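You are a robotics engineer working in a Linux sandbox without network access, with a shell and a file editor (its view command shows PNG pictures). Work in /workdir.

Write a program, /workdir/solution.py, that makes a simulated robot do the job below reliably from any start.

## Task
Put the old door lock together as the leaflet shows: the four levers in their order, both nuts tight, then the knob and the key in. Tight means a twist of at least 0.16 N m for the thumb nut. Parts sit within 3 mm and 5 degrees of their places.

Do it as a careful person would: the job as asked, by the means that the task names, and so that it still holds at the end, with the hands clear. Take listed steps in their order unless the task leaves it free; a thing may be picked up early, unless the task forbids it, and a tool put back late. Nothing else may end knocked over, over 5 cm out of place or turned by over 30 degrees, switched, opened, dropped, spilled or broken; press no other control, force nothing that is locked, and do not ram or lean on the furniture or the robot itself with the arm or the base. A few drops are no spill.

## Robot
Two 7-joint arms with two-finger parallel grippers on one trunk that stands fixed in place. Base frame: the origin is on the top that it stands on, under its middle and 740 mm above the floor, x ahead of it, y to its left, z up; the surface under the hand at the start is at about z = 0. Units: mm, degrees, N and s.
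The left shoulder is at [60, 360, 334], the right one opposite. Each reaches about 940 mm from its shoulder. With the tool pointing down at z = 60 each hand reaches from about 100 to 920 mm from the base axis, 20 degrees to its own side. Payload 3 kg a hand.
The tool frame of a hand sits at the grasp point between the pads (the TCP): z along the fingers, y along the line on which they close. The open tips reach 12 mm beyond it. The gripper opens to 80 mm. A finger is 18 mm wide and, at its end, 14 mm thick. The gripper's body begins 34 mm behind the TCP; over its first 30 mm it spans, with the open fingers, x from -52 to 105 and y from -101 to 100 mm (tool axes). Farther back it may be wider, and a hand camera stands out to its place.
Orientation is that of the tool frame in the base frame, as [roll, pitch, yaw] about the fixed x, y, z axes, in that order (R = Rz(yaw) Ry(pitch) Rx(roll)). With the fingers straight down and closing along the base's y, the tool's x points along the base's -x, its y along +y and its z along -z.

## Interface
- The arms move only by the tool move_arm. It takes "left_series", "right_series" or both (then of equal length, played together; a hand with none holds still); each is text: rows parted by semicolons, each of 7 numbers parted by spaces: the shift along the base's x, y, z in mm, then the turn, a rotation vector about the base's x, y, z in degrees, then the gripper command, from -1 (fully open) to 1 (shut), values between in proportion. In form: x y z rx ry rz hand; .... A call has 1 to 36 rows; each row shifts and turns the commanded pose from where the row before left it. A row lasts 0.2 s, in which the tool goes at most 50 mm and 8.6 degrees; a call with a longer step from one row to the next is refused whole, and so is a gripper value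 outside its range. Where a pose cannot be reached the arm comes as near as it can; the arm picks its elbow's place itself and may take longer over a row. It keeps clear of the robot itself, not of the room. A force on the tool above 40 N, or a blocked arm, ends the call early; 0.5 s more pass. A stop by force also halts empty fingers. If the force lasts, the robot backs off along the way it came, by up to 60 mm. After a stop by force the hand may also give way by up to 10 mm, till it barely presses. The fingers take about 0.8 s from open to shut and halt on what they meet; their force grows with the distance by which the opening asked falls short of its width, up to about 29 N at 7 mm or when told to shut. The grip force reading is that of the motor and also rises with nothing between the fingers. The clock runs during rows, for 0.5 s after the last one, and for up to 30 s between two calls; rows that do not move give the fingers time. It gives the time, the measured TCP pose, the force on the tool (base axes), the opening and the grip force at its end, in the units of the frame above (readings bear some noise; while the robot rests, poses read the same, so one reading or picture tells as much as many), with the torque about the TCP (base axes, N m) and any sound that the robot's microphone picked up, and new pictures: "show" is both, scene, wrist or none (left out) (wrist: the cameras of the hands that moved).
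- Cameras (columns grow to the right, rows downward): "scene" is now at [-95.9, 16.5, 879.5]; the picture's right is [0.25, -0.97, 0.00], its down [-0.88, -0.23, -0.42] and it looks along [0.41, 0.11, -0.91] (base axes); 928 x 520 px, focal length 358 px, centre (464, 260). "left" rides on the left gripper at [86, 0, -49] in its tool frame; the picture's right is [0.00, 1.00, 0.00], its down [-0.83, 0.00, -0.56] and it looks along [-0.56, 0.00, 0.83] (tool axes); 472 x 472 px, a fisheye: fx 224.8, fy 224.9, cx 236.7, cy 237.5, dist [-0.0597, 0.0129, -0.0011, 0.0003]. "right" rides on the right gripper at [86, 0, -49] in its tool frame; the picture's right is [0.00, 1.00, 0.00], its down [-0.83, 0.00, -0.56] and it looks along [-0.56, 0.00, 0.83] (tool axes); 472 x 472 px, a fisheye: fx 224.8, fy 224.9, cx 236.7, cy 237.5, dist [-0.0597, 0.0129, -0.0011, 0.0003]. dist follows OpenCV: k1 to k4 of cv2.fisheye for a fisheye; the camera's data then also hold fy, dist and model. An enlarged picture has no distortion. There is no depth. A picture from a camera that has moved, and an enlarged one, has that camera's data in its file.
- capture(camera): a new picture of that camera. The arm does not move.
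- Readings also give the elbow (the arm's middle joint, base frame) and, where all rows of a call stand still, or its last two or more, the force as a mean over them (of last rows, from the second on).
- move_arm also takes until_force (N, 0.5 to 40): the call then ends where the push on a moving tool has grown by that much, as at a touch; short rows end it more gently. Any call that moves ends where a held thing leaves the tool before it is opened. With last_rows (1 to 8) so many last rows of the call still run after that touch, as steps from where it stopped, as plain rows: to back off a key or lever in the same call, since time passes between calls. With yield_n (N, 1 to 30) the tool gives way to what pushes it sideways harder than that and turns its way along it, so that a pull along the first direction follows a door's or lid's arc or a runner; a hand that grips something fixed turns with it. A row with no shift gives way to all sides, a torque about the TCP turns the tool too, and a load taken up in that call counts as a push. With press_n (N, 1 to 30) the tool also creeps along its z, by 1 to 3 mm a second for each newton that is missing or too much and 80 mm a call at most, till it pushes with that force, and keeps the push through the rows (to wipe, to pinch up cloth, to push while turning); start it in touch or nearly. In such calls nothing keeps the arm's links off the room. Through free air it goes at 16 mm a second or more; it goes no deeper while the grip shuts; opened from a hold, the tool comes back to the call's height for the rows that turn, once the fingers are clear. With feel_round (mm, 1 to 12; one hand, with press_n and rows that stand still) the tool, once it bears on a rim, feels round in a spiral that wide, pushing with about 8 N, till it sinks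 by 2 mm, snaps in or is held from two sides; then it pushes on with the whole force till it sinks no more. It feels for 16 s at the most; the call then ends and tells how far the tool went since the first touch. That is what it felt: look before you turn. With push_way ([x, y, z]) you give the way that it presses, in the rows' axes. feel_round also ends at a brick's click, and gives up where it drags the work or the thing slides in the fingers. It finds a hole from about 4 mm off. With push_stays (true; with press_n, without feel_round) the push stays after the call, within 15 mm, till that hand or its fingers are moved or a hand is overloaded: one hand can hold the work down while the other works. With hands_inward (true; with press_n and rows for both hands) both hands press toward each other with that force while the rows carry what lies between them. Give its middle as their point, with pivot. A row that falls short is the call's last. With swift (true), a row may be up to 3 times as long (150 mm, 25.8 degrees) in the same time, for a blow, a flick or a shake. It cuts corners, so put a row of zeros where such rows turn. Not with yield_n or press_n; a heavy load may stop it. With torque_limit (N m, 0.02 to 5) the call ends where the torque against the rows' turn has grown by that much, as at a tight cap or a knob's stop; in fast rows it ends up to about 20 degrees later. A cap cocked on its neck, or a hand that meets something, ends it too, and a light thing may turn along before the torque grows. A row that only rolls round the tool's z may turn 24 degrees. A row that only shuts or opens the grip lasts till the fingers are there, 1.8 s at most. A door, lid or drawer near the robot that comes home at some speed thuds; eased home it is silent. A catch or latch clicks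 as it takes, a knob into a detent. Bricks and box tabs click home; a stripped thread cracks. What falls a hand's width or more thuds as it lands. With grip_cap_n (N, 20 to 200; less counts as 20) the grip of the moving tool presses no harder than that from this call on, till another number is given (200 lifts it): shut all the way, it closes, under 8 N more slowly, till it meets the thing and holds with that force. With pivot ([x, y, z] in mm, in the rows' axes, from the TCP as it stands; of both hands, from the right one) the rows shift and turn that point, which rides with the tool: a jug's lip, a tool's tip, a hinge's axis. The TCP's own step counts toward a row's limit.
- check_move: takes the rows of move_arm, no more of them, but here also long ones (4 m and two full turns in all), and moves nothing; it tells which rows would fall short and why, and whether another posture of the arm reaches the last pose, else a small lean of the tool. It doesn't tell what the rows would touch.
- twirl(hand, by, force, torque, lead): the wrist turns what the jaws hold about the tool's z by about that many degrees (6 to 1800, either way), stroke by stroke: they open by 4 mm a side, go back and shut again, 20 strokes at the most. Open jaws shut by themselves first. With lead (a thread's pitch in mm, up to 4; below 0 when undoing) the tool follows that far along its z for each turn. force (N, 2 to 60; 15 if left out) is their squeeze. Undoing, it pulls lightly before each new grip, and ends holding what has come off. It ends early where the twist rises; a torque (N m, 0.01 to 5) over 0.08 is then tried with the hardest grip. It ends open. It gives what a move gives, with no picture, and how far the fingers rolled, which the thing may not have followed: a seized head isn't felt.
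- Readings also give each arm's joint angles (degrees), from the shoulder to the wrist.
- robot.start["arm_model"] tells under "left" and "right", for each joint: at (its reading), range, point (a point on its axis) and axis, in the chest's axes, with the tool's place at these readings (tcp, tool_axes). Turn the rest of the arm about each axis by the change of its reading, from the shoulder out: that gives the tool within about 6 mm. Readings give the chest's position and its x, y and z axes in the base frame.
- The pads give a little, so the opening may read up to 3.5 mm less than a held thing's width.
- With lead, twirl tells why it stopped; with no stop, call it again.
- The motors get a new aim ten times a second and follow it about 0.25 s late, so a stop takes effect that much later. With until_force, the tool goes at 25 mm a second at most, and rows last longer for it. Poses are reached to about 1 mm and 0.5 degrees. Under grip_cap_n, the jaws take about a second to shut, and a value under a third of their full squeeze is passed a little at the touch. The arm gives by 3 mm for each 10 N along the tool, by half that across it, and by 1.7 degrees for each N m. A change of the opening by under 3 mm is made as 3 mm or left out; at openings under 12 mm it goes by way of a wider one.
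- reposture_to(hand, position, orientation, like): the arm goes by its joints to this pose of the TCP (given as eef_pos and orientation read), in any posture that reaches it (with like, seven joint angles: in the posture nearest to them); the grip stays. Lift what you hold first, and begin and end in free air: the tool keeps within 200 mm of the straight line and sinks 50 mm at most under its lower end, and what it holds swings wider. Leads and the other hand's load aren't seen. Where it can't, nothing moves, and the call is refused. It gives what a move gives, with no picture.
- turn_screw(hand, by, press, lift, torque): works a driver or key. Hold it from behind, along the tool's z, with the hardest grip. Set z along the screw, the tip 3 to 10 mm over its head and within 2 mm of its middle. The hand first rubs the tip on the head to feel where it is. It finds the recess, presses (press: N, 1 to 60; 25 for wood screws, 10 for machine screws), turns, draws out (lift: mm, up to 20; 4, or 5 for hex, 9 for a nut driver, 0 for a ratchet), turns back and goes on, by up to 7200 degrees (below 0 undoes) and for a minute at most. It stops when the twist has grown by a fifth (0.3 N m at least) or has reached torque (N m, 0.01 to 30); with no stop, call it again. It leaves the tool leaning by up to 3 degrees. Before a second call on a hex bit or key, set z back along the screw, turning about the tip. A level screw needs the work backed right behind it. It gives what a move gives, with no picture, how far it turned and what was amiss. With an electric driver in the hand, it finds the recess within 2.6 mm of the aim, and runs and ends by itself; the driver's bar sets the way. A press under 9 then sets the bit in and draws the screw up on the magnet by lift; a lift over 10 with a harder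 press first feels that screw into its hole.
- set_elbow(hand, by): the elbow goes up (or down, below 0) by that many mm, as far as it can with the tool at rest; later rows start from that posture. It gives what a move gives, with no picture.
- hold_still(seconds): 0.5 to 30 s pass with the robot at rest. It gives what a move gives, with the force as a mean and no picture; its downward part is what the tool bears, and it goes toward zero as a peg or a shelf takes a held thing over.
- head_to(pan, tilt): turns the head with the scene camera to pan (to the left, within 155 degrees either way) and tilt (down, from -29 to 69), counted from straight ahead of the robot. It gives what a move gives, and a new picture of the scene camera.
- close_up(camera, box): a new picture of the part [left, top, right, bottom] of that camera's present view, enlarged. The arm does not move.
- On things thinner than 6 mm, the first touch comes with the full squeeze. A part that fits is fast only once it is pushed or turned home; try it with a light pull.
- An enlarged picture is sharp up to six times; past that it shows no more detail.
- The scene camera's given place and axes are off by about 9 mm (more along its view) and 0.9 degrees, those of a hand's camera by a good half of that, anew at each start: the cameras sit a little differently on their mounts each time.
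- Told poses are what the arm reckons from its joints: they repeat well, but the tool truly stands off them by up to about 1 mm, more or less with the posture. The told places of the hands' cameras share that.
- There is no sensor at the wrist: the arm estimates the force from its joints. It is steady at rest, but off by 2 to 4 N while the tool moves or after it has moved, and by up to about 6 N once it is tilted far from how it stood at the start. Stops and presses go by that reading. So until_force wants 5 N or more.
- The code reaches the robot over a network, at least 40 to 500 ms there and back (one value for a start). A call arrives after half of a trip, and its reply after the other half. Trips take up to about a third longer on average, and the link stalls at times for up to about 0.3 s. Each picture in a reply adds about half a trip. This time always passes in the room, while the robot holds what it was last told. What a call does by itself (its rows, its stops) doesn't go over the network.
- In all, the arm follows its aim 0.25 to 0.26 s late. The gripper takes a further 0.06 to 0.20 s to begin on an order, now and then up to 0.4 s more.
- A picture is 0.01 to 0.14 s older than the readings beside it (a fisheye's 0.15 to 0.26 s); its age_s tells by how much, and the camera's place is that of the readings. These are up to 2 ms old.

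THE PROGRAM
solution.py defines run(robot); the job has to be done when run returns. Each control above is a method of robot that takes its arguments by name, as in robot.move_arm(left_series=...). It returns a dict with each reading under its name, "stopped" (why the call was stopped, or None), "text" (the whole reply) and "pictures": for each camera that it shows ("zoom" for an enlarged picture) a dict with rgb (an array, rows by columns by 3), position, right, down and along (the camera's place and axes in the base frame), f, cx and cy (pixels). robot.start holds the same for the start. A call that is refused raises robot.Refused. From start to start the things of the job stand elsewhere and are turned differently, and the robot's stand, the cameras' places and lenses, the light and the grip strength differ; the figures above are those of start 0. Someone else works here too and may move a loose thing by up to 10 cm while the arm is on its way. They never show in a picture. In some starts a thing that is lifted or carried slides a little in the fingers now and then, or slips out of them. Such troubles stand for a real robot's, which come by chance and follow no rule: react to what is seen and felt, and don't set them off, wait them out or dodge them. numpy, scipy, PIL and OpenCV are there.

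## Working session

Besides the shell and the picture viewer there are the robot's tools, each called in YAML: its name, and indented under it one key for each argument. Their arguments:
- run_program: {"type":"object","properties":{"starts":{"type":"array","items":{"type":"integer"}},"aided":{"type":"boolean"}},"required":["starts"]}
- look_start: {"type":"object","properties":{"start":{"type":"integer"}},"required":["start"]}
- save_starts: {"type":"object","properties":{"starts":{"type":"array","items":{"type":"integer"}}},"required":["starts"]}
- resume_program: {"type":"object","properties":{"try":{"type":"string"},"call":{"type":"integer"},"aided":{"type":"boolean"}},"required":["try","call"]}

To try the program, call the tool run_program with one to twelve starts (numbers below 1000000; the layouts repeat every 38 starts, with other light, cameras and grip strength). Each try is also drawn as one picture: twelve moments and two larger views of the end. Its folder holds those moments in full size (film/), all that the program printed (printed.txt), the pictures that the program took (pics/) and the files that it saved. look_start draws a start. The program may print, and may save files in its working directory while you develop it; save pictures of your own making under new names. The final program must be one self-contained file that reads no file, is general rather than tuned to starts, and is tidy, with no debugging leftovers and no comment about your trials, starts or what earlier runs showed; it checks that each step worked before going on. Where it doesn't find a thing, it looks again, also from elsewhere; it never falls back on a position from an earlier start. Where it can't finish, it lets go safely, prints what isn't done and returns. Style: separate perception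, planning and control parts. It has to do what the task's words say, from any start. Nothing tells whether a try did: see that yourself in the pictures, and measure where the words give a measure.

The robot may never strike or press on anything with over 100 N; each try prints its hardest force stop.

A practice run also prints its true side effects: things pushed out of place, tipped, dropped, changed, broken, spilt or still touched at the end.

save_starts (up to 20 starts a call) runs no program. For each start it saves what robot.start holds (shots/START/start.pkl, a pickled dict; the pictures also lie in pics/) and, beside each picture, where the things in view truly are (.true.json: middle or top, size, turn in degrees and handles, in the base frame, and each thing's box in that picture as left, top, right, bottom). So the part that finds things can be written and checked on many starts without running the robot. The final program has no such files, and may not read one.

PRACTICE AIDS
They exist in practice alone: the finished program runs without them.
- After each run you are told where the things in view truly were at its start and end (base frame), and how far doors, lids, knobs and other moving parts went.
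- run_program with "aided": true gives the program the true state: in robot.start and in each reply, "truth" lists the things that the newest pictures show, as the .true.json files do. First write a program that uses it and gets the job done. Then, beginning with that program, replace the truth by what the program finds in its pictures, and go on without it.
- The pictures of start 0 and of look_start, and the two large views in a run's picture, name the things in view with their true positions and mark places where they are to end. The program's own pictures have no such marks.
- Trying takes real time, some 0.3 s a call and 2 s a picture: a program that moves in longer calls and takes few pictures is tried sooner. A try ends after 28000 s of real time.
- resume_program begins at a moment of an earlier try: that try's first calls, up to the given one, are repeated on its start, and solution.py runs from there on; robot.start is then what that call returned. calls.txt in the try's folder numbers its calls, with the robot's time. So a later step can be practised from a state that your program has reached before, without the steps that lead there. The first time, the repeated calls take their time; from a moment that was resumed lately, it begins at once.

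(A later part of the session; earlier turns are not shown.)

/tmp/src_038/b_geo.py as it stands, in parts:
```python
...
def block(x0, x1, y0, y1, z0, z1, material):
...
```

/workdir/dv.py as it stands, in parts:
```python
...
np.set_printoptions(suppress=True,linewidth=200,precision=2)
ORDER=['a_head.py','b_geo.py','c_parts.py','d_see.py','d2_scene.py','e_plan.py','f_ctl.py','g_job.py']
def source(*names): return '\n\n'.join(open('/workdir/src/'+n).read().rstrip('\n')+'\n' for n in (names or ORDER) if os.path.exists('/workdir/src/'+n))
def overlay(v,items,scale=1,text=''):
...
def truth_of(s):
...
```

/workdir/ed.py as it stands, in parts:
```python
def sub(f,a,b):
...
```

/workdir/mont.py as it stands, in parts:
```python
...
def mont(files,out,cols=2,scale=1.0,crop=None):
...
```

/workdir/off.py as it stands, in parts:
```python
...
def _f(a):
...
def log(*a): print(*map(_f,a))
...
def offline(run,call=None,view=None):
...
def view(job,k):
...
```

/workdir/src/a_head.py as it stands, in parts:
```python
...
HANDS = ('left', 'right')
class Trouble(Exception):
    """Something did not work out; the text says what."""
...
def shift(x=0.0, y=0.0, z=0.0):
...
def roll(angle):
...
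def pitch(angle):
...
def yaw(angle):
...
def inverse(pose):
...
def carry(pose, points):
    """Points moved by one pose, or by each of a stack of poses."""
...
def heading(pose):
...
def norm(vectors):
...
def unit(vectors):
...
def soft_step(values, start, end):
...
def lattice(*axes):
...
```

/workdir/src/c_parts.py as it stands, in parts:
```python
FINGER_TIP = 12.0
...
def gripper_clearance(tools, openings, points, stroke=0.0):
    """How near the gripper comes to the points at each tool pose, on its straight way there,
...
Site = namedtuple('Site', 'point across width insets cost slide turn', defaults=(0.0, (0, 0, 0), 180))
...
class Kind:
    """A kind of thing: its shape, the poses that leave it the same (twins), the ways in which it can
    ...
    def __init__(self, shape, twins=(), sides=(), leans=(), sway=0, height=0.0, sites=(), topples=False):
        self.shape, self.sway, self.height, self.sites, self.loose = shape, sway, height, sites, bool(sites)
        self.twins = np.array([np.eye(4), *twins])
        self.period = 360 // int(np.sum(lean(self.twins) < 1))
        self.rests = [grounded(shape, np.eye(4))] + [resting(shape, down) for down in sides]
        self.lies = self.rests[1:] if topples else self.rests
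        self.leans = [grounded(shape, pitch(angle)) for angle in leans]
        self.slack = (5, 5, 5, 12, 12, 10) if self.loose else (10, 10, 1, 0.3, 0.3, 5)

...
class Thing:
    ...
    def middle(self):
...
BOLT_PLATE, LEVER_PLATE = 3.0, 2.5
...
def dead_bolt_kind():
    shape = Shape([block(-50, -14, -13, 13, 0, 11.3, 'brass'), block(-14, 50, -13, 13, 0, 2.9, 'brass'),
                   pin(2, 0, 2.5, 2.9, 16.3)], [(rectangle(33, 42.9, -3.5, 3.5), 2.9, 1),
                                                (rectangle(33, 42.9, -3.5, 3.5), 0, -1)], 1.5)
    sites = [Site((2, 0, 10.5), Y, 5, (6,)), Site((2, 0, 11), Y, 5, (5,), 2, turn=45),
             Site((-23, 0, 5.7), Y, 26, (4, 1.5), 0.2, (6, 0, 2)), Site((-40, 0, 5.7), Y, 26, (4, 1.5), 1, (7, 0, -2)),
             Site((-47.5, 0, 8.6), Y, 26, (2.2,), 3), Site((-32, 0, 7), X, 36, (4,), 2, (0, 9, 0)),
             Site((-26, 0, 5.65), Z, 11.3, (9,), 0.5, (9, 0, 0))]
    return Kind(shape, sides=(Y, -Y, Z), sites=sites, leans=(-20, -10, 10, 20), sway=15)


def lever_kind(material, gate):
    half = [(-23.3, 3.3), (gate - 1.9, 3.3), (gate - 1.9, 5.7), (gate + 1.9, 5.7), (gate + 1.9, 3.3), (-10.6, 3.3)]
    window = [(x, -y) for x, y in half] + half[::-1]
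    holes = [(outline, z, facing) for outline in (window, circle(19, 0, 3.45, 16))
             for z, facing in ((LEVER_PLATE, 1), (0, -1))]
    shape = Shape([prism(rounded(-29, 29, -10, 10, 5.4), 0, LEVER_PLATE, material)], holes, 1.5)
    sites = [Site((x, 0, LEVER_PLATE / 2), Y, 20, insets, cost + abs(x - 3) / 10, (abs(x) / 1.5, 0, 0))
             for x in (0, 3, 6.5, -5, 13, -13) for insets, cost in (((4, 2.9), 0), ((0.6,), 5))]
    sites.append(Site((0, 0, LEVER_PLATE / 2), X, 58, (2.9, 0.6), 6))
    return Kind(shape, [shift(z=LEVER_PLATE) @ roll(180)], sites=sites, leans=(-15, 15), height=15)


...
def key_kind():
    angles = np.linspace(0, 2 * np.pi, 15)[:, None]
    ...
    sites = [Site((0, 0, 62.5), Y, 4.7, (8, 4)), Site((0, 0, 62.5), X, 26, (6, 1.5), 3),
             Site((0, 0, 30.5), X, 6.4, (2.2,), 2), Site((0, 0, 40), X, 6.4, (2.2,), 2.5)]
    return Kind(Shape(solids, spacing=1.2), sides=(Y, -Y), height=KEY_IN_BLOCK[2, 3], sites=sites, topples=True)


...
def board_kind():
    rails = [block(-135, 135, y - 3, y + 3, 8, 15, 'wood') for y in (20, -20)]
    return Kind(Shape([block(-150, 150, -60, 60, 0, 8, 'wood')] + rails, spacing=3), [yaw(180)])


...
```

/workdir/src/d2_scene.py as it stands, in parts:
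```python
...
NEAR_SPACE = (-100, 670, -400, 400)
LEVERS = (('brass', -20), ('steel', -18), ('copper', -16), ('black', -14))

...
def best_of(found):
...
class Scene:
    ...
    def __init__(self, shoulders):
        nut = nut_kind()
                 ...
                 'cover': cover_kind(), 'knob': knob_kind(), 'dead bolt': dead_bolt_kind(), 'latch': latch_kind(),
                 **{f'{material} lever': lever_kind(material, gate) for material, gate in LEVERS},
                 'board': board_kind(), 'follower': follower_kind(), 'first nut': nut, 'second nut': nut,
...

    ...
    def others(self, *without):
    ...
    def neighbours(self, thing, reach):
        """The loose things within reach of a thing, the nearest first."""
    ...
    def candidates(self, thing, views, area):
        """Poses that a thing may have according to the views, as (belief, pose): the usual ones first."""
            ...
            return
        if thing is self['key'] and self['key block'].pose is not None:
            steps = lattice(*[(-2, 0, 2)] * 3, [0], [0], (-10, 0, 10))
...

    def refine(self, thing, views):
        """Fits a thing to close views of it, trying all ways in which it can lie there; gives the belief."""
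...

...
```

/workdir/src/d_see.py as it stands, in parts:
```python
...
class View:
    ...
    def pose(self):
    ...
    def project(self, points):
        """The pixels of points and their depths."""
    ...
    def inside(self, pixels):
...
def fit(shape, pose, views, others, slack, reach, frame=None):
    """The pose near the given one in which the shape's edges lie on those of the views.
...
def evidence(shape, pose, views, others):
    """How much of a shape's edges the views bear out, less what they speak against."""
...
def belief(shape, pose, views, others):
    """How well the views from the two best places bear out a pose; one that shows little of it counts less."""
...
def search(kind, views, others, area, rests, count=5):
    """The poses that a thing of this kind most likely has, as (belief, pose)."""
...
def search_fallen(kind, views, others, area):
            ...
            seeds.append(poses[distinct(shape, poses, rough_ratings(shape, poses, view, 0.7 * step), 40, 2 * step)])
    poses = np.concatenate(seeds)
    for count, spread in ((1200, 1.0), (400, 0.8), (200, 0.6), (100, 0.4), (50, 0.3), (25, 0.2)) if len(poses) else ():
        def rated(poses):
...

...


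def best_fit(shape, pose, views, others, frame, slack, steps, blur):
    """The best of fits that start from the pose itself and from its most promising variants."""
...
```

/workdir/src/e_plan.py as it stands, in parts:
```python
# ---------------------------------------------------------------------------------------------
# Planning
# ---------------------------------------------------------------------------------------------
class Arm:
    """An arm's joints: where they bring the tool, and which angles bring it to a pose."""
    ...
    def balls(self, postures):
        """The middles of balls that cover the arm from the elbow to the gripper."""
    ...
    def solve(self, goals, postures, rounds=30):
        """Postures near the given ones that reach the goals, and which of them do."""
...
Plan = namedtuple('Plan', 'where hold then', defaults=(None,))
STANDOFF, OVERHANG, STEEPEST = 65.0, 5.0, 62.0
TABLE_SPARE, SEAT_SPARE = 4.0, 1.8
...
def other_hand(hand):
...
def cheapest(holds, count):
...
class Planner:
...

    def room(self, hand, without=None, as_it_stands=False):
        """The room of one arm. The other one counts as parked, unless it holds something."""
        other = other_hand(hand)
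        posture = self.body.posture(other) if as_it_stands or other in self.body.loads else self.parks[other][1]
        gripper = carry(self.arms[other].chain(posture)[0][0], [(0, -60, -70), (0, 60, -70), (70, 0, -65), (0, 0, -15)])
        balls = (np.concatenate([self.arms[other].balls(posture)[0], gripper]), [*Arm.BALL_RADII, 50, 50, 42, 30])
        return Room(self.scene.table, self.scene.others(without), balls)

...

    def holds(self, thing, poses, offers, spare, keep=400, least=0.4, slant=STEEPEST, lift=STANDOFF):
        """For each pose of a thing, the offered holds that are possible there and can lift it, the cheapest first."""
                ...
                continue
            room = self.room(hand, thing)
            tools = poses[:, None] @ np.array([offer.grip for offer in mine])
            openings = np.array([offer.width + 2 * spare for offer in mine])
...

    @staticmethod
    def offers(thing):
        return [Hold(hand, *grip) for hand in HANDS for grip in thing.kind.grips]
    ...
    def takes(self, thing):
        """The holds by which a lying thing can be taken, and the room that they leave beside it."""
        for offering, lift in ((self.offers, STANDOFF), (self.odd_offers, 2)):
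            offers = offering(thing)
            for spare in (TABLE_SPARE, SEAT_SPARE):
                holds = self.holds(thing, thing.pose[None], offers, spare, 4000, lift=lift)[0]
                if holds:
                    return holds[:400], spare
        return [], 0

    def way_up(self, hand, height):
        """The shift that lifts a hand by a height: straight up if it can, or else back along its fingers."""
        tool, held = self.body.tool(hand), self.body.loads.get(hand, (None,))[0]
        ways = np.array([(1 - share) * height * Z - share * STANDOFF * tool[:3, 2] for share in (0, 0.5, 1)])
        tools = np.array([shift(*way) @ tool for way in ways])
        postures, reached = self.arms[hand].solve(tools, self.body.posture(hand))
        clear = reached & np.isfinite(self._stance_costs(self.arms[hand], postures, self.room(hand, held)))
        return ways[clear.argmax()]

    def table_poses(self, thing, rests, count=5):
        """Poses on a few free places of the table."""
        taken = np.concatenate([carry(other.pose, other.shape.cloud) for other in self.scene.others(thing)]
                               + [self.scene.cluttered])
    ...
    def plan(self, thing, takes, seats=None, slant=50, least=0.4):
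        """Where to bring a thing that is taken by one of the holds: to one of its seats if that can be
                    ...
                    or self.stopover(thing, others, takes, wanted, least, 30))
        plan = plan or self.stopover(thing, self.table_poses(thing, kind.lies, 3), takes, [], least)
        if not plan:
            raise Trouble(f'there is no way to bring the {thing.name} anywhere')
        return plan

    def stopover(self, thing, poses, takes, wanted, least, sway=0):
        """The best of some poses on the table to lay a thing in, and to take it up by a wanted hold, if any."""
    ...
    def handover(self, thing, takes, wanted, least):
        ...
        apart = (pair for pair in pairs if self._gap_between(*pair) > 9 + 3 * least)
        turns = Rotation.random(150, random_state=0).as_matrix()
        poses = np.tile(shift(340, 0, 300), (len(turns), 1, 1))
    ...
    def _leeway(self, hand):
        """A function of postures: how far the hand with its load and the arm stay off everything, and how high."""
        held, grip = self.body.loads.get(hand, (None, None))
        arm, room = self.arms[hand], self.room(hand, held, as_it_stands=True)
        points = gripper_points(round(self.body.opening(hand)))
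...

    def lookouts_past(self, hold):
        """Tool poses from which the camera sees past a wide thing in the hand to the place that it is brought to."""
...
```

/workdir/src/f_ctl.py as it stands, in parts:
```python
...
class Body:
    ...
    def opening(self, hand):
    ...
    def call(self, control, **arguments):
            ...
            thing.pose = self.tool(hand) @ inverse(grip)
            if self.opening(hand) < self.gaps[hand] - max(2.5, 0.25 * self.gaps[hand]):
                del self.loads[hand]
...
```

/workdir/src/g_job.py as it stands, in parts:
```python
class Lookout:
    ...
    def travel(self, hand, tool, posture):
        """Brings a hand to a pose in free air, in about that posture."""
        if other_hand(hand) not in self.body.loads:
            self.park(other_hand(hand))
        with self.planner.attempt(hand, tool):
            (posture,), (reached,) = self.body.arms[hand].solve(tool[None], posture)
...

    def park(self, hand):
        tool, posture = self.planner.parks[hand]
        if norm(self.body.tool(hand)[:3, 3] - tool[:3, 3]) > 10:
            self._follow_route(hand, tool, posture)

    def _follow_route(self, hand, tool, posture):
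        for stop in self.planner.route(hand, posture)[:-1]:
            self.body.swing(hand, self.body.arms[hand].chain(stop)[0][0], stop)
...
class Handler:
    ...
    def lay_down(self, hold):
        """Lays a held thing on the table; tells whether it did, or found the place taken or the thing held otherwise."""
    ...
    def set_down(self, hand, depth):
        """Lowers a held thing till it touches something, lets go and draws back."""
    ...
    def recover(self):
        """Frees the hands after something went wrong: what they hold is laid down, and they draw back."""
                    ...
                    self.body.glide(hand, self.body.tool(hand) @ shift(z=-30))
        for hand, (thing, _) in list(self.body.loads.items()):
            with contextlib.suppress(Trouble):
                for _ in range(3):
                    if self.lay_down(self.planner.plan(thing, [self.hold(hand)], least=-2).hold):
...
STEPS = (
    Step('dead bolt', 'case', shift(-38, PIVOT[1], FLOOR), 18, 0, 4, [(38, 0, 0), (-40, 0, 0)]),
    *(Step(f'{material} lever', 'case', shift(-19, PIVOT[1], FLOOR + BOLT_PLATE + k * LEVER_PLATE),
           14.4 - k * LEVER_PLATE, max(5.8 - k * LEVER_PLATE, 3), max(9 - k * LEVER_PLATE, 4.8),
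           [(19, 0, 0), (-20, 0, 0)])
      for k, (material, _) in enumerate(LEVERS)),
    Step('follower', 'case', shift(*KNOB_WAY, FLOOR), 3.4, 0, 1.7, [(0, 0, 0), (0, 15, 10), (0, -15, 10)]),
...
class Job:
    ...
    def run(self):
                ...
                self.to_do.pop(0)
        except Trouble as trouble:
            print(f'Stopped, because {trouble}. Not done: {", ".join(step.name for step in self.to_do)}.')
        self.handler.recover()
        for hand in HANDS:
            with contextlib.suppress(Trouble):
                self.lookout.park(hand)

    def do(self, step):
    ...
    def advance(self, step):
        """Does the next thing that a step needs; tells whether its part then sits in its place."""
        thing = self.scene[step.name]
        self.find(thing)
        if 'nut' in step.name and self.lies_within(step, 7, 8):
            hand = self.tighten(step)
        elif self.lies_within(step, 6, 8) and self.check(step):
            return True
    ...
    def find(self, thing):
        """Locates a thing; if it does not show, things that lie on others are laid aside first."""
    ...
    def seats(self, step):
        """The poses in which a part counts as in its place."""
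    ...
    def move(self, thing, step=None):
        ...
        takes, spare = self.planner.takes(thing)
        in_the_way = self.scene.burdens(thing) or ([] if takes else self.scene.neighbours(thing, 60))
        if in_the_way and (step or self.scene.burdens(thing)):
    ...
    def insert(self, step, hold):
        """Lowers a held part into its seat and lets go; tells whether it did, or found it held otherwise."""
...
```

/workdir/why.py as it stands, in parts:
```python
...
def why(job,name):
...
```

```bash
cd /workdir; export OPENBLAS_NUM_THREADS=1; cp -r src /tmp/src_040; cat > /tmp/e.py <<'E'
from ed import sub
# rooms
sub('e_plan.py','''    def room(self, hand, without=None, as_it_stands=False):
        """The room of one arm. The other one counts as parked, unless it holds something."""
        other = other_hand(hand)
        posture = self.body.posture(other) if as_it_stands or other in self.body.loads else self.parks[other][1]
''','''    def room(self, hand, *without, parked=None):
        """The room of one arm, without some things. The other arm counts as parked unless it holds something."""
        other = other_hand(hand)
        parked = other not in self.body.loads if parked is None else parked
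        posture = self.parks[other][1] if parked else self.body.posture(other)
''')
sub('e_plan.py','self.scene.others(without), balls)','self.scene.others(*without), balls)')
sub('e_plan.py','self.room(hand, held, as_it_stands=True)','self.room(hand, held, parked=False)')
sub('e_plan.py','''slant=STEEPEST, lift=STANDOFF):''','''slant=STEEPEST, lift=STANDOFF, without=()):''')
sub('e_plan.py','''            room = self.room(hand, thing)
            tools = poses[:, None]''','''            room = self.room(hand, thing, *without)
            tools = poses[:, None]''')
sub('e_plan.py','''        for offering, lift in ((self.offers, STANDOFF), (self.odd_offers, 2)):
            offers = offering(thing)
            for spare in (TABLE_SPARE, SEAT_SPARE):
                holds = self.holds(thing, thing.pose[None], offers, spare, 4000, lift=lift)[0]
                if holds:
                    return holds[:400], spare
        return [], 0
''','''        for offering, lift in ((self.offers, STANDOFF), (self.odd_offers, 2)):
            offers = offering(thing)
            for spare in (TABLE_SPARE, SEAT_SPARE):
                holds = self.holds(thing, thing.pose[None], offers, spare, 4000, lift=lift)[0]
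                if holds:
                    return holds[:400], spare
        for least in () if self.blockers(thing) else (-0.6, -1.6, -2.6):
            holds = self.holds(thing, thing.pose[None], offers, SEAT_SPARE, 4000, least, lift=2)[0]
            if holds:
                return holds[:400], SEAT_SPARE
        return [], 0

    def blockers(self, thing):
        """The fewest loose things that would have to go for the fingers to get at a thing."""
        near = self.scene.neighbours(thing, 60)
        holds = self.holds(thing, thing.pose[None], self.offers(thing), SEAT_SPARE, without=near)[0]
        return min(([other for other in near if gripper_clearance(
            thing.pose @ hold.grip, hold.width + 2 * SEAT_SPARE, carry(other.pose, other.shape.cloud),
            SEAT_SPARE + 1.5) < 0.5] for hold in holds[:40]), key=len, default=[])
''')
sub('e_plan.py','''        plan = plan or self.stopover(thing, self.table_poses(thing, kind.lies, 3), takes, [], least)
        if not plan:
            raise Trouble(f'there is no way to bring the {thing.name} anywhere')
        return plan
''','''        return (plan or self.stopover(thing, self.table_poses(thing, kind.lies, 3), takes, [], least)
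                or self.anyhow(thing, takes, least))

    def anyhow(self, thing, takes, least):
        """A way to put a thing on the table just as it hangs in the fingers, to topple from there."""
        for take in cheapest(takes, 8):
            hanging = pitch(180) @ inverse(take.grip)
            height = OVERHANG + max(-carry(hanging, thing.shape.corners)[:, 2].min(), FINGER_TIP)
            poses = self.table_poses(thing, [shift(z=height) @ hanging], 3)
            downs = sum(self.holds(thing, poses, [take], TABLE_SPARE, 5, least), [])
            if downs:
                return Plan('table', cheapest(downs, 1)[0])
        raise Trouble(f'there is no way to bring the {thing.name} anywhere')
''')
s=open('src/e_plan.py').read()
a=s.index("        turns = Rotation.random(150"); b=s.index("    @staticmethod\n    def _gap_between")
s=s[:a]+'''        poses = np.tile(shift(340, 0, 300), (300, 1, 1))
        poses[:, :3, :3] = Rotation.random(len(poses), random_state=0).as_matrix()
        poses = poses @ shift(*-thing.shape.middle)
        for pair in itertools.islice(apart, 8):
            stances = []
            for hold in pair:
                tools, side = poses @ hold.grip, np.sign(self.arms[hold.hand].shoulder[1])
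                postures, costs = self.stances(hold.hand, tools, self.room(hold.hand, thing, parked=True),
                                               [-STANDOFF * tools[:, :3, 2]])
                stances.append((postures, costs + 2 * (1 + side * tools[:, 1, 2])))
            costs = stances[0][1] + stances[1][1]
            for k in np.argsort(costs)[:min(np.isfinite(costs).sum(), 20)]:
                give, take = (hold._replace(pose=poses[k], posture=postures[k], before=hold)
                              for hold, (postures, _) in zip(pair, stances))
                if self._can_part(give, take) and self._can_part(take, give):
                    return Plan('hand', give, take)
        return None

    def _can_part(self, leaving, staying):
        """Whether one arm stays clear of the other between a hold and its parking place."""
        way = np.linspace(leaving.posture, self.parks[leaving.hand][1], 24)
        gaps = norm(self.arms[leaving.hand].balls(way)[:, :, None] - self.arms[staying.hand].balls(staying.posture)[0])
        return (gaps - Arm.BALL_RADII[:, None] - Arm.BALL_RADII).min() > 18

'''+s[b:]
open('src/e_plan.py','w').write(s)
# job
sub('g_job.py','''        if other_hand(hand) not in self.body.loads:
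            self.park(other_hand(hand))
        with''','''        if other_hand(hand) not in self.body.loads:
            self.park(other_hand(hand))
        with''')
sub('g_job.py','''    def park(self, hand):
        tool, posture = self.planner.parks[hand]
        if norm(self.body.tool(hand)[:3, 3] - tool[:3, 3]) > 10:
            self._follow_route(hand, tool, posture)
''','''    def park(self, hand):
        """Brings a hand out of the way, if it can get there."""
        tool, posture = self.planner.parks[hand]
        if norm(self.body.tool(hand)[:3, 3] - tool[:3, 3]) > 10:
            with contextlib.suppress(NoWay):
                self._follow_route(hand, tool, posture)
''')
sub('g_job.py',"([] if takes else self.scene.neighbours(thing, 60))","([] if takes else self.planner.blockers(thing))")
sub('d_see.py','''    poses = np.concatenate(seeds)
''','''    poses = np.concatenate(seeds) if seeds else []
''')
sub('f_ctl.py',"if self.opening(hand) < self.gaps[hand] - max(2.5, 0.25 * self.gaps[hand]):","if self.opening(hand) < max(min(self.gaps[hand] - 2.5, 0.75 * self.gaps[hand]), 0.5):")
# sites
sub('c_parts.py','''Site((2, 0, 11), Y, 5, (5,), 2, turn=45),
''','''Site((2, 0, 11), Y, 5, (5,), 2, turn=45),
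             Site((2, 0, 14), Y, 5, (2.2,), 4, turn=45),
''')
sub('c_parts.py','''    sites.append(Site((0, 0, LEVER_PLATE / 2), X, 58, (2.9, 0.6), 6))
    return Kind(shape, [shift(z=LEVER_PLATE) @ roll(180)], sites=sites, leans=(-15, 15), height=15)''','''    sites.append(Site((0, 0, LEVER_PLATE / 2), X, 58, (2.9, 0.6), 6))
    sites += [Site((0, y, LEVER_PLATE / 2), Z, LEVER_PLATE, (2.5,), 6, (22, 0, 0)) for y in (7.5, -7.5)]
    return Kind(shape, [shift(z=LEVER_PLATE) @ roll(180)], sites=sites, leans=(-15, 15), sway=45, height=15)''')
sub('c_parts.py','''             Site((0, 0, 30.5), X, 6.4, (2.2,), 2), Site((0, 0, 40), X, 6.4, (2.2,), 2.5)]''','''             Site((0, 0, 62.5), Z, 26, (1.5,), 5, turn=60),
             Site((0, 0, 30.5), X, 6.4, (2.2, 1.2), 2), Site((0, 0, 40), X, 6.4, (2.2, 1.2), 2.5),
             Site((0, 0, 35), X, 6.4, (1.2,), 5, (0, 0, 6), 90)]''')
sub('c_parts.py',"else (10, 10, 1, 0.3, 0.3, 5)","else (10, 10, 0.3, 0.1, 0.1, 5)")
E
PYTHONPATH=. python3 /tmp/e.py; sed -n '/^def polished/,/^def search(/p' src/d_see.py; sed -n '/^def fit(/,/^def matches/p' src/d_see.py
```

```text
def polished(kind, pose, view, views, others, step):
    """The poses that a guess from one view leads to, when it is made to fit that view and then all views."""
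    shape = kind.shape
    fine = np.linspace(-0.8, 0.8, 5) * step
    poses = variants(pose, shift(*carry(pose, shape.middle)),
                     lattice(fine, fine, [0], [0], [0], np.degrees(fine / shape.radius)))
    pose = poses[rough_ratings(shape, poses, view, step / 3).argmax()]
    if kind.loose:
        sight = unit(view.eye - carry(pose, shape.middle))
        poses = np.array([shift(*sight * by) @ pose for by in np.arange(-20, 36, 1.5) / max(sight[2], 0.5)])
        poses = poses[carry(poses, shape.corners)[..., 2].min(1) > -3]
        pose = poses[sum(rough_ratings(shape, poses, other, step / 3) for other in views).argmax()]
    poses = [pose]
    if kind.leans:
        frame = shift(*carry(pose, shape.middle)) @ yaw(heading(pose))
        tilted = np.concatenate([shift(*sight * by) @ variants(pose, frame, lattice(
            [0], [0], [0], range(-30, 31, 10), range(-20, 21, 4), [0])) for by in range(-12, 13, 3)])
        poses.append(tilted[sum(rough_ratings(shape, tilted, other, step / 3) for other in views).argmax()])
    return [fit(shape, pose, views, others, kind.slack, step) for pose in poses]


def search(kind, views, others, area, rests, count=5):
def fit(shape, pose, views, others, slack, reach, frame=None):
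    """The pose near the given one in which the shape's edges lie on those of the views.

    slack tells how far it may have shifted along and turned about the axes of a frame (if none is
    given, those of the base at the shape's middle); reach is how far off its edges may lie."""
    if frame is None:
        frame = shift(*carry(pose, shape.middle))
    start, step = inverse(frame) @ pose, np.zeros(6)
    reaches = [*np.geomspace(max(reach, 0.6), 0.6, 3 + int(2 * np.log(1 + reach))), 0.5]
    for count, reach in enumerate(reaches):
        if count % 3 == 0:
            sights = [(view, shown_edges(view, shape, pose, others)) for view in views]
        moved = frame @ nudged(np.eye(4), step)
        stiffness = np.diag(1 / np.square(slack))
        pull = -stiffness @ step
        for view, seen in sights:
            if len(seen) > 5:
                edges = find_edges(view, shape, pose, seen, reach)
                doubt = 0.1 + 0.3 * edges.pixel
                weights = edges.weights * edges.shares / (1 + (edges.offsets / (0.3 * reach + doubt / 2)) ** 2) ** 2
                weights *= min(1, 60 / edges.shares.sum()) / doubt ** 2
                torque = np.radians(np.cross(edges.points - moved[:3, 3], edges.normals))
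                rates = np.hstack([edges.normals @ frame[:3, :3], torque @ frame[:3, :3]])
                stiffness += rates.T @ (rates * weights[:, None])
                pull += rates.T @ (edges.offsets * weights)
        step += np.linalg.solve(stiffness, pull)
        pose = frame @ nudged(np.eye(4), step) @ start
    return pose


def matches(edges):
```

```bash
cd /workdir; export OPENBLAS_NUM_THREADS=1; cat > /tmp/e.py <<'E'
from ed import sub
s=open('src/g_job.py').read()
a=s.index("        for hand, (thing, _) in list(self.body.loads.items()):\n            with contextlib.suppress(Trouble):\n                for _ in range(3):"); b=s.index("# ---------------------------------------------------------------------------------------------\n# The job")
s=s[:a]+'''        for _, hand in itertools.product(range(3), HANDS):
            if hand in self.body.loads:
                with contextlib.suppress(Trouble):
                    self.lay_down(self.planner.plan(self.body.loads[hand][0], [self.hold(hand)], least=-2).hold)

    def retire(self):
        """Leaves the hands empty and clear; what cannot be laid down is let go as low as there is room."""
        self.recover()
        for hand in list(self.body.loads):
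            with contextlib.suppress(Trouble):
                self.set_down(hand, self.planner.room_below(hand) + 8)
        for hand in HANDS * 2:
            self.lookout.park(hand)


'''+s[b:]
open('src/g_job.py','w').write(s)
sub('g_job.py','''        except Trouble as trouble:
            print(f'Stopped, because {trouble}. Not done: {", ".join(step.name for step in self.to_do)}.')
        self.handler.recover()
        for hand in HANDS:
            with contextlib.suppress(Trouble):
                self.lookout.park(hand)
''','''        except Exception as trouble:
            log('STOPPED', trouble, '' if isinstance(trouble, Trouble) else __import__('traceback').format_exc())  #dev
            print(f'Stopped, because {trouble}. Not done: {", ".join(step.name for step in self.to_do)}.')
        self.handler.retire()
''')
sub('g_job.py','''            except Trouble as trouble:
                log('TROUBLE', trouble)  #dev
''','''            except Exception as trouble:
                log('TROUBLE', trouble, '' if isinstance(trouble, Trouble) else __import__('traceback').format_exc())  #dev
''')
sub('g_job.py','''        thing = self.scene[step.name]
        self.find(thing)
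        if 'nut' in''','''        thing = self.scene[step.name]
        if self.body.loads:
            raise Trouble('what a hand holds cannot be laid down')
        self.find(thing)
        if 'nut' in''')
sub('e_plan.py','''    def lookouts_past(self, hold):''','''    def room_below(self, hand):
        """How far a hand can go straight down before its load or its arm meets something."""
        depths = np.arange(0, 500, 4.0)
        postures, reached = self.arms[hand].solve(shift(z=-depths) @ self.body.tool(hand), self.body.posture(hand))
        return depths[np.argmin(reached & np.all(self._leeway(hand)(postures) > 4, 1))]

    def lookouts_past(self, hold):''')
E
PYTHONPATH=. python3 /tmp/e.py; cat > /tmp/q.py <<'E'
import sys,time; sys.path.insert(0,'/workdir')
from off import *
from off import _f
def t(run,call,name,slant=50):
    job=offline(run,call); P,S=job.planner,job.scene; th=S[name]; t0=time.time()
    takes,spare=P.takes(th); print(run,name,len(takes),spare,'%.0fs'%(time.time()-t0),[o.name for o in P.blockers(th)])
    if takes:
        step=[s for s in STEPS if s.name==name][0]
        pl=P.plan(th,takes,shift(z=step.drop)@job.seats(step),slant); h=pl.hold.before
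        print('  ',pl.where,h.hand,_f(h.grip),h.width,_f(h.cost),'tool',_f(th.pose@h.grip),_f(pl.hold.pose),'%.0fs'%(time.time()-t0))
        if pl.where=='hand': print('   ',_f(pl.hold.pose@pl.hold.grip),pl.hold.posture.round(),_f(pl.then.pose@pl.then.grip),pl.then.posture.round())
    return job
t('040_start9',749,'key'); t('040_start4',828,'key'); t('040_start6',296,'copper lever'); j=t('040_start30',127,'dead bolt')
print(j.planner.room_below('left'))
job=offline('040_start5',view=152); S=job.scene
import glob
print([f[-25:] for f in sorted(glob.glob('runs/040_start5/state_4*'))])
E
python3 /tmp/q.py
```

```text
040_start9 key 400 1.8 69s []
   hand right <1.4 -10.5 34.1 | -0.0 87.8 97.7> 6.4 8.32 tool <268.9 -72.7 50.1 | 174.9 2.7 -13.2> <333.2 -21.4 269.7 | -31.4 19.7 11.3> 71s
    <344.2 -10.2 301.8 | 135.7 55.0 -110.2> [  26.  -10.    3.  145.   73.   74. -107.] <345.2 16.4 323.2 | -148.6 -19.7 -168.7> [ 41. -22.   1. 149.  48.  48.  27.]
040_start4 key 274 4.0 15s []
   hand right <0.9 10.2 33.7 | -0.0 89.2 -94.9> 6.4 6.89 tool <403.2 41.0 12.8 | -179.9 -0.2 -178.9> <351.7 -14.1 267.1 | 28.8 3.9 -147.3> 17s
    <345.0 -9.6 301.4 | -166.8 61.7 -49.9> [  31.  -13.    0.  148.   74.   67. -137.] <331.1 10.8 325.2 | 151.2 -3.9 32.7> [ 52. -29.   0. 159.  -2.  20. -94.]
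040_start6 copper lever 102 4.0 37s []
   table right <0.0 -9.7 10.1 | -180.0 77.5 -90.0> 58 11.18 tool <309.3 68.6 39.1 | 179.8 15.3 179.9> <569.4 -198.9 14.8 | -77.5 0.0 -150.0> 41s
040_start30 dead bolt 2 1.8 1s []
   seat left <1.8 0.2 25.5 | 180.0 -30.0 135.0> 5 10.11 tool <253.1 460.1 25.5 | -180.0 -30.0 -132.6> <328.0 38.0 15.8 | 0.0 -0.0 -90.1> 1s
480.0
['_start5/state_458_end.pkl']
```

```bash
cd /workdir; export OPENBLAS_NUM_THREADS=1; cat dv.py | head -40; cat > /tmp/q.py <<'E'
import sys,time; sys.path.insert(0,'/workdir')
from off import *
from off import _f
for run in ['040_start30','040_start4','040_start5','040_start6','040_start9']:
    f=sorted(glob.glob('runs/'+run+'/state_*_explored.pkl'))[0]; call=int(f.split('state_')[1][:3])
    job=offline(run,call); S=job.scene; vs=[view(job,k) for k in range(20)]
    tr={t['name']:t for k in range(20) for t in vs[k].d['truth']}
    for name,key in (('board','board'),('key block','block')):
        th=S[name]; old=th.pose; th.pose=None
        sc,p=best_of(next(S.candidates(th,vs,S.table)))
        t=[t for n,t in tr.items() if key in n]
        print(run,name,_f(old),'%.2f'%sc,_f(p),[(x['centre'],x['yaw']) for x in t]); th.pose=old
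job=offline('040_start4',828); print(_f(job.scene['key'].pose))
from why import why
why(job,'key')
E
python3 /tmp/q.py
```

```text
# development helpers over the real sources
import os,pickle,re,time,sys,json,glob
import numpy as np
from PIL import Image,ImageDraw
from mont import mont
np.set_printoptions(suppress=True,linewidth=200,precision=2)
ORDER=['a_head.py','b_geo.py','c_parts.py','d_see.py','d2_scene.py','e_plan.py','f_ctl.py','g_job.py']
def source(*names): return '\n\n'.join(open('/workdir/src/'+n).read().rstrip('\n')+'\n' for n in (names or ORDER) if os.path.exists('/workdir/src/'+n))
def overlay(v,items,scale=1,text=''):
    im=Image.fromarray(v.rgb); im=im.resize((int(im.width*scale),int(im.height*scale)),Image.BICUBIC); d=ImageDraw.Draw(im)
    for k,(sh,T) in enumerate(items):
        idx,_=sh.edges_seen((np.linalg.inv(T)@np.r_[v.eye,1])[:3]); u,_=v.project(sh.points[idx]@T[:3,:3].T+T[:3,3])
        for x,y in (u+.5)*scale-.5:
            if -5<x<2000 and -5<y<2000: d.rectangle([round(x),round(y),round(x)+(scale>1.4),round(y)+(scale>1.9)],fill=[(255,0,0),(0,255,0),(0,200,255),(255,0,255)][k%4])
    d.text((3,3),text or getattr(v,'name',''),fill=(0,0,255),font_size=14); return im
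NAMES={'lock case':'case','dead bolt':'dead bolt','latch bolt':'latch','brass follower':'follower','lock cover':'cover','thumb nut':'nut','white door knob':'knob','iron door key':'key','lock parts board':'board','knob block':'key block','leaflet':'leaflet',**{m+' lock lever':m+' lever' for m in('brass','steel','copper','black')}}
def truth_of(s):
    T={}
    for c in ['scene','right','left']:
        for t in json.load(open(f'/workdir/shots/{s%38}/pics/000_{c}.true.json'))['things']:
            if t['name'] in NAMES: T[(NAMES[t['name']],tuple(t['centre']))]=t
    return [(n,t) for (n,c),t in T.items()]
040_start30 board <333.3 324.4 2.0 | -0.2 -0.3 91.6> 0.68 <333.2 324.3 0.1 | -0.0 0.0 91.6> [([336.0, 325.0, 8.0], -88.0)]
040_start30 key block <313.1 -274.2 1.4 | -0.3 -0.2 -106.1> 0.87 <313.2 -274.2 1.1 | -0.1 -0.1 -106.1> [([314.0, -274.0, 13.0], -106.0)]
040_start4 board <238.2 119.0 0.5 | -0.3 0.5 87.9> 0.71 <238.0 119.1 0.0 | -0.0 0.1 87.9> [([239.0, 120.0, 8.0], -92.0)]
040_start4 key block <418.4 -453.6 1.6 | 0.1 -0.1 -93.8> 0.71 <418.6 -453.5 0.8 | 0.0 0.1 -93.8> [([418.0, -453.0, 13.0], -94.0)]
040_start5 board <286.2 370.3 2.9 | 0.2 0.3 72.5> 0.41 <286.3 370.3 -0.0 | -0.0 -0.0 72.7> [([248.0, 379.0, 8.0], -107.0)]
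040_start5 key block <344.7 -207.5 -0.4 | 0.2 -0.4 -104.5> 0.85 <344.8 -207.1 -0.4 | 0.0 -0.1 -104.5> [([345.0, -208.0, 13.0], -105.0)]
040_start6 board <273.5 363.8 0.7 | -0.2 0.3 107.8> 0.71 <273.1 364.8 0.2 | -0.0 0.0 107.8> [([273.0, 365.0, 8.0], -72.0)]
040_start6 key block <424.5 -209.9 0.7 | 0.1 0.1 -114.3> 0.82 <424.5 -209.9 0.5 | -0.0 0.0 -114.3> [([424.0, -210.0, 13.0], -114.0)]
040_start9 board <306.7 226.5 -0.3 | -0.4 0.3 74.6> 0.60 <306.7 226.9 -0.2 | -0.0 0.1 74.6> [([307.0, 221.0, 8.0], -105.0)]
040_start9 key block <242.5 -342.7 0.8 | -0.2 -0.0 -97.7> 0.78 <242.5 -342.7 0.6 | -0.0 0.0 -97.7> [([242.0, -343.0, 13.0], -98.0)]
<369.3 40.3 3.2 | 91.0 -4.8 91.0>
key <369.3 40.3 3.2 | 91.0 -4.8 91.0>
left low ok 0 best margin -99.0 {} clear 0 final 0
right low ok 0 best margin -99.0 {} clear 0 final 0
```

```bash
cd /workdir; export OPENBLAS_NUM_THREADS=1; cat > /tmp/q.py <<'E'
import sys,time; sys.path.insert(0,'/workdir')
from off import *
from off import _f
ims=[]
for run in ['040_start5','040_start9','040_start30']:
    f=sorted(glob.glob('runs/'+run+'/state_*_explored.pkl'))[0]; call=int(f.split('state_')[1][:3])
    job=offline(run,call); S=job.scene; vs=[view(job,k) for k in range(10)]+[view(job,k) for k in range(10,20)]
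    tr={t['name']:t for k in range(20) for t in vs[k].d['truth']}
    th=S['board']; t=tr['lock parts board']; T=shift(*t['centre'][:2])@yaw(t['yaw'])
    near=[v for v in vs if v.inside(v.project(th.middle)[0])]; O=S.others(th)
    print(run,[v.name for v in near],'est %.2f true %.2f'%(belief(th.shape,th.pose,near,O),belief(th.shape,T,near,O)))
    F=fit(th.shape,T,near,O,th.kind.slack,2); print(_f(F),belief(th.shape,F,near,O), evidence(th.shape,F,near,O), evidence(th.shape,th.pose,near,O))
    t0=time.time(); sc,p=best_fit(th.shape,th.pose,near,O,th.pose,th.kind.slack,lattice(range(-12,13,3),range(-48,49,3),[0],[0],[0],(-1,0,1)),1.5); print('wide',sc,_f(p),time.time()-t0)
    ims.append(overlay(near[-1],[(th.shape,th.pose),(th.shape,F)],1))
mont(ims,'/tmp/a.png',3,1)
E
python3 /tmp/q.py
```

```text
040_start5 ['v0 l', 'v1 l', 'v3 l', 'v5 l', 'v7 l', 'v9 l', 'v15 r', 'v17 r'] est 0.43 true 0.54
<247.9 378.9 0.2 | -0.0 0.0 -106.6> 0.5471194351460775 175.40232093885442 -369.4802881387332
wide 0.4530487216253066 <285.1 367.0 3.0 | 0.2 0.3 71.7> 1.4171419143676758
040_start9 ['v0 l', 'v1 l', 'v3 l', 'v5 l', 'v7 l', 'v8 l', 'v9 l', 'v15 r', 'v17 r', 'v19 r'] est 0.62 true 0.64
<306.7 220.1 -0.5 | 0.0 -0.0 -105.4> 0.6668976618169509 457.2907030675845 672.9103737526787
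wide 0.6996735013588793 <305.0 220.6 -0.2 | -0.4 0.3 74.6> 1.677081823348999
040_start30 ['v0 l', 'v1 l', 'v3 l', 'v5 l', 'v7 l', 'v9 l', 'v15 r', 'v17 r'] est 0.67 true 0.51
<335.8 324.3 0.0 | -0.0 -0.0 -87.9> 0.5295134893093753 214.04662171606765 881.1501387224166
wide 0.6918999609496083 <333.1 324.4 2.1 | -0.2 -0.3 91.7> 1.4120333194732666
```

View /tmp/a.png

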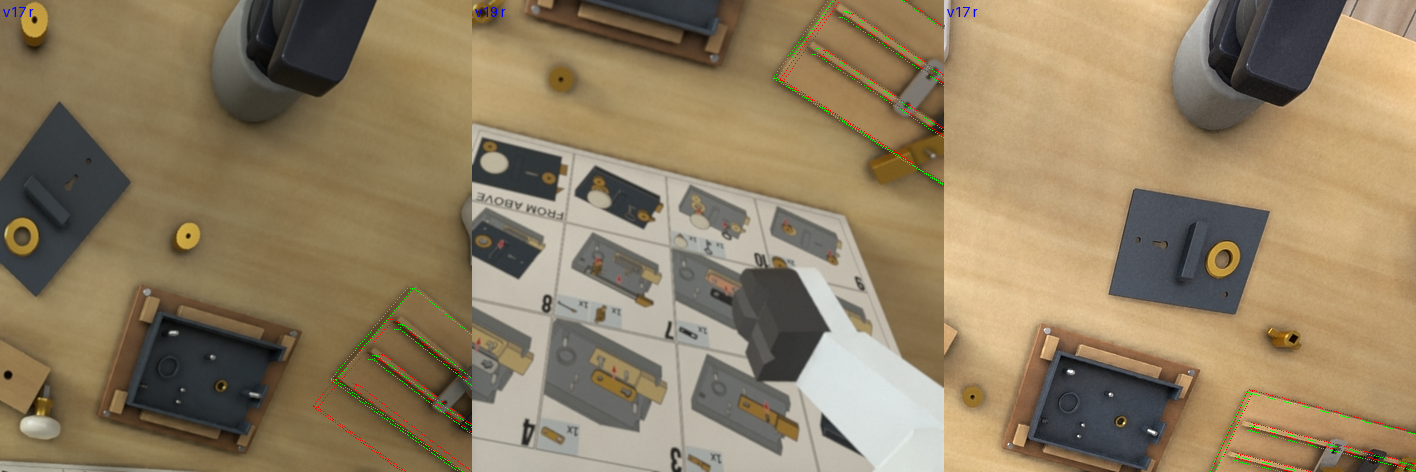

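```bash
cd /workdir; export OPENBLAS_NUM_THREADS=1; ls -d runs/03[3-9]* runs/040* | tr '\n' ' '; cat > /tmp/q.py <<'E'
import sys,time; sys.path.insert(0,'/workdir')
from off import *
from off import _f
for run in sorted(glob.glob('runs/03[5-9]*')+glob.glob('runs/040*')):
    fs=sorted(glob.glob(run+'/state_*_explored.pkl'))
    if not fs or not os.path.exists(run+'/v/019.pkl'): continue
    call=int(fs[0].split('state_')[1][:3])
    job=offline(run,call); S=job.scene; vs=[view(job,k) for k in range(20)]
    tr={t['name']:t for k in range(20) for t in vs[k].d['truth']}
    th=S['board']; t=tr['lock parts board']; T=shift(*t['centre'][:2])@yaw(t['yaw'])
    def err(p): e=inverse(T)@p; return '%.1f %.1f %.1f'%(e[0,3],e[1,3],(heading(e)+90)%180-90)
    O=S.others(th); out=[]
    for n in (5,16):
        t0=time.time(); sc,p=best_of(search(th.kind,vs,O,S.table,th.kind.rests,n)); out.append('%.2f %s %.0fs'%(sc,err(p),time.time()-t0))
    print(run[5:],out,'levers',[(inverse(T)@S[m+' lever'].pose)[:2,3].round().tolist() for m,_ in LEVERS if S[m+' lever'].pose is not None])
E
python3 /tmp/q.py
```

```text
runs/033_start27 runs/034_start27 runs/035_start19 runs/036_start19 runs/037_start0 runs/037_start1 runs/037_start2 runs/037_start22 runs/037_start29 runs/037_start36 runs/038_start0 runs/038_start19 runs/038_start2 runs/038_start21 runs/038_start22 runs/038_start3 runs/038_start5 runs/038_start6 runs/039_start3 runs/040_start30 runs/040_start4 runs/040_start5 runs/040_start6 runs/040_start9 037_start0 ['0.70 -0.2 -1.0 0.2 10s', '0.70 -0.2 -1.0 0.2 12s'] levers [[-76.0, -2.0], [26.0, -2.0], [-123.0, -2.0], [-24.0, -3.0]]
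037_start1 ['0.69 -0.9 -1.4 0.4 9s', '0.69 -0.9 -1.4 0.4 11s'] levers [[-75.0, -1.0], [26.0, -1.0], [-126.0, -3.0], [-25.0, -1.0]]
037_start2 ['0.62 72.8 -0.5 0.0 11s', '0.62 72.8 -0.5 0.0 14s'] levers [[-75.0, -2.0], [26.0, -1.0], [-124.0, -2.0], [-24.0, -3.0]]
037_start22 ['0.52 0.8 39.9 -0.4 11s', '0.53 85.6 -2.1 -0.1 14s'] levers [[-74.0, -3.0], [25.0, -3.0], [-124.0, -3.0], [-24.0, -2.0]]
037_start29 ['0.52 -1.1 -4.5 1.5 11s', '0.52 -1.1 -4.5 1.5 13s'] levers [[-74.0, -2.0], [26.0, -3.0], [-124.0, -4.0], [-24.0, -4.0]]
037_start36 ['0.64 -1.4 -2.2 0.0 11s', '0.64 -1.4 -2.2 0.0 13s'] levers [[-76.0, -2.0], [25.0, -1.0], [-126.0, -3.0], [-40.0, -14.0]]
038_start0 ['0.63 -0.7 -2.4 0.4 10s', '0.63 -0.7 -2.4 0.4 13s'] levers [[-73.0, -4.0], [25.0, -2.0], [-126.0, -3.0], [-25.0, -2.0]]
038_start2 ['0.62 28.1 -0.7 0.7 11s', '0.62 40.8 -1.9 0.1 13s'] levers [[-75.0, -2.0], [25.0, -2.0], [-124.0, -1.0], [-25.0, -2.0]]
038_start21 ['0.63 4.5 -0.1 -0.2 11s', '0.63 4.5 -0.1 -0.2 13s'] levers [[25.0, -2.0], [-124.0, -1.0], [-25.0, -2.0]]
038_start22 ['0.68 4.1 -1.6 -0.2 11s', '0.68 4.1 -1.6 -0.2 14s'] levers [[-75.0, -2.0], [25.0, -2.0], [-125.0, -2.0], [-25.0, -2.0]]
038_start3 ['0.68 0.5 -3.0 0.4 11s', '0.68 0.5 -3.0 0.4 15s'] levers [[-75.0, -4.0], [24.0, -3.0], [-125.0, -4.0], [-26.0, -3.0]]
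040_start30 ['0.68 0.6 -2.8 -0.4 11s', '0.68 0.6 -2.8 -0.4 13s'] levers [[-75.0, -2.0], [-125.0, -2.0], [-26.0, -2.0]]
040_start4 ['0.71 0.9 -0.9 -0.1 11s', '0.71 0.9 -0.9 -0.1 12s'] levers [[-75.0, -2.0], [26.0, -1.0], [-125.0, -1.0], [-25.0, -2.0]]
040_start5 ['0.41 -2.8 39.2 -0.3 11s', '0.50 83.8 -4.2 -0.3 14s'] levers [[-75.0, -3.0], [25.0, -3.0], [-125.0, -3.0]]
040_start6 ['0.71 0.2 -0.0 -0.2 11s', '0.71 0.2 -0.0 -0.2 14s'] levers [[-75.0, -1.0], [25.0, -2.0], [-125.0, -1.0], [-25.0, -1.0]]
040_start9 ['0.60 -5.6 -1.9 -0.4 12s', '0.60 -5.6 -1.9 -0.4 15s'] levers [[-74.0, -2.0], [24.0, -2.0], [-124.0, -1.0]]
```

```bash
cd /workdir; export OPENBLAS_NUM_THREADS=1; cat > /tmp/q.py <<'E'
import sys,time; sys.path.insert(0,'/workdir')
from off import *
for s in range(38):
    T=truth_of(s); b=[t for n,t in T if n=='board']
    if not b: print(s,'no board'); continue
    B=shift(*b[0]['centre'][:2])@yaw(b[0]['yaw']); d={n:carry(inverse(B),np.array(t['centre'],float)) for n,t in T}
    print(s,b[0]['size'],*[' %d,%d'%tuple(d[n][:2].round()) if n in d else ' -' for n in ('copper lever','brass lever','black lever','steel lever')],end=';' if s%2==0 else '\n')
E
python3 /tmp/q.py; sed -n '/^def belief/,/^def variants/p' src/d_see.py
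```

```text
0 [300.0, 120.0, 15.0]  -125,-2  -75,-2  -26,-2  25,-2;1 [300.0, 120.0, 15.0]  -125,-2  -76,-2  -26,-2  25,-1
2 [300.0, 120.0, 15.0]  -125,-1  -75,-2  -25,-1  25,-2;3 [300.0, 120.0, 15.0]  -125,-3  -74,-3  -25,-2  25,-2
4 [300.0, 120.0, 15.0]  -125,-1  -75,-2  -25,-2  25,-2;5 [300.0, 120.0, 15.0]  -125,-2  -76,-2  -25,-3  25,-2
6 [300.0, 120.0, 15.0]  -126,-1  -75,-1  -26,-1  25,-2;7 no board
8 [300.0, 120.0, 15.0]  -125,-1  -75,-2  -26,-2  25,-2;9 no board
10 no board
11 [300.0, 120.0, 15.0]  -126,-2  -75,-2  -25,-2  25,-1
12 [300.0, 120.0, 15.0]  -125,-3  -75,-3  -25,-3  25,-2;13 [300.0, 120.0, 15.0]  -125,-3  -75,-3  -26,-2  25,-2
14 [300.0, 120.0, 15.0]  -124,-2  -75,-2  -25,-2  25,-2;15 [300.0, 120.0, 15.0]  -125,0  -75,-2  -25,-2  24,-3
16 [300.0, 120.0, 15.0]  -125,-2  -75,-2  -25,-2  25,-3;17 [300.0, 120.0, 15.0]  -  -74,-2  -26,0  25,-2
18 [300.0, 120.0, 15.0]  -126,-2  -75,-2  -25,-2  25,-1;19 [300.0, 120.0, 15.0]  -125,-2  -75,-2  -24,-2  25,-3
20 [300.0, 120.0, 15.0]  -125,-1  -76,-1  -26,-2  24,-2;21 [300.0, 120.0, 15.0]  -124,-1  -75,-2  -25,-2  25,-2
22 [300.0, 120.0, 15.0]  -124,-2  -75,-2  -25,-2  25,-2;23 [300.0, 120.0, 15.0]  -124,-1  -74,-2  -24,-2  25,-1
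24 [300.0, 120.0, 15.0]  -124,-2  -75,-2  -25,-2  25,-2;25 no board
26 [300.0, 120.0, 15.0]  -125,-3  -75,-3  -25,-3  25,-2;27 [300.0, 120.0, 15.0]  -125,-2  -75,-2  -24,-2  25,-1
28 [300.0, 120.0, 15.0]  -125,-2  -75,-2  -25,-2  24,-2;29 [300.0, 120.0, 15.0]  -125,-4  -75,-4  -25,-3  25,-2
30 [300.0, 120.0, 15.0]  -125,-2  -75,-2  -25,-2  25,-3;31 [300.0, 120.0, 15.0]  -125,-2  -75,-2  -25,-1  25,-1
32 [300.0, 120.0, 15.0]  -125,-2  -75,-3  -25,-2  24,-2;33 [300.0, 120.0, 15.0]  -125,-2  -75,-2  -26,0  26,-3
34 [300.0, 120.0, 15.0]  -125,-2  -75,-2  -24,-2  25,-2;35 [300.0, 120.0, 15.0]  -124,-2  -74,-2  -25,-2  26,0
36 [300.0, 120.0, 15.0]  -126,-2  -76,-2  -41,-14  25,-3;37 [300.0, 120.0, 15.0]  -125,-2  -74,-2  -25,-2  25,-1
def belief(shape, pose, views, others):
    """How well the views from the two best places bear out a pose; one that shows little of it counts less."""
    scores = {}
    for view in views:
        score, shown = support(shape, pose, view, others)
        if shown > 0.25:
            place = tuple(np.round(view.tool[:3, 3]))
            scores[place] = max(scores.get(place, 0), score * soft_step(shown, -0.2, 0.6))
    return np.mean(sorted(scores.values())[-2:]) if scores else 0.0


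def sunk_into(shape, pose, others):
    """Whether a shape in this pose would be deep in the table or in other things."""
    points = carry(pose, thinned(shape.skin - 1.2 * shape.skin_normals, 60))
    inside = points[:, 2] < -4
    for thing in others:
        inside |= thing.shape.distance(carry(inverse(thing.pose), points)) < -0.5
    return inside.mean() > 0.2


def variants(pose, frame, steps):
```

```bash
cd /workdir; export OPENBLAS_NUM_THREADS=1; cat > /tmp/e.py <<'E'
from ed import sub
sub('d2_scene.py',"LEVERS = (('brass', -20), ('steel', -18), ('copper', -16), ('black', -14))","""# The levers in the leaflet's order: material, where the gate is cut, and where the lever belongs on the board.
LEVERS = (('brass', -20, -75), ('steel', -18, 25), ('copper', -16, -125), ('black', -14, -25))""")
sub('d2_scene.py',"for material, gate in LEVERS}","for material, gate, _ in LEVERS}")
sub('g_job.py',"for k, (material, _) in enumerate(LEVERS))","for k, (material, *_) in enumerate(LEVERS))")
sub('d2_scene.py','''        if thing is self['key'] and self['key block']''','''        if thing is self['board']:
            yield self.board_under_levers()
        if thing is self['key'] and self['key block']''')
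sub('d2_scene.py','''    def refine(self, thing, views):''','''    def board_under_levers(self):
        """The board stands out little from the table; the levers tell its poses, as (belief, pose)."""
        levers = [(self[f'{material} lever'].middle[:2], x) for material, _, x in LEVERS
                  if self[f'{material} lever'].pose is not None]
        found = []
        for (first, x0), (second, x1) in itertools.combinations(levers, 2):
            along = unit((second - first) / (x1 - x0))
            misses = np.array([norm(first + (x - x0) * along - place) for place, x in levers])
            found.append((soft_step(misses, 8, 0).sum() / 5,
                          shift(*first - x0 * along) @ yaw(np.degrees(np.arctan2(along[1], along[0])))))
        return found

    def refine(self, thing, views):''')
sub('c_parts.py',"block(-150, 150, -60, 60, 0, 8, 'wood')] + rails, spacing=3), [yaw(180)])","block(-150, 150, -58, 62, 0, 8, 'wood')] + rails, spacing=3))")
E
PYTHONPATH=. python3 /tmp/e.py; cat > /tmp/q.py <<'E'
import sys,time; sys.path.insert(0,'/workdir')
from off import *
from off import _f
job=offline('040_start30',127); S=job.scene
print([(round(s,2),_f(p)) for s,p in S.board_under_levers()])
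p=best_of(S.board_under_levers())[1]
mont([overlay(view(job,k),[(S['board'].shape,p)],1) for k in (70,71,58,60)],'/tmp/a.png',4,1)
E
python3 /tmp/q.py
```

```text
[(np.float64(0.58), '<333.4 325.2 0.0 | 0.0 0.0 -88.5>'), (np.float64(0.58), '<334.2 325.2 0.0 | 0.0 0.0 -87.9>'), (np.float64(0.59), '<334.0 325.3 0.0 | 0.0 0.0 -88.2>')]
```

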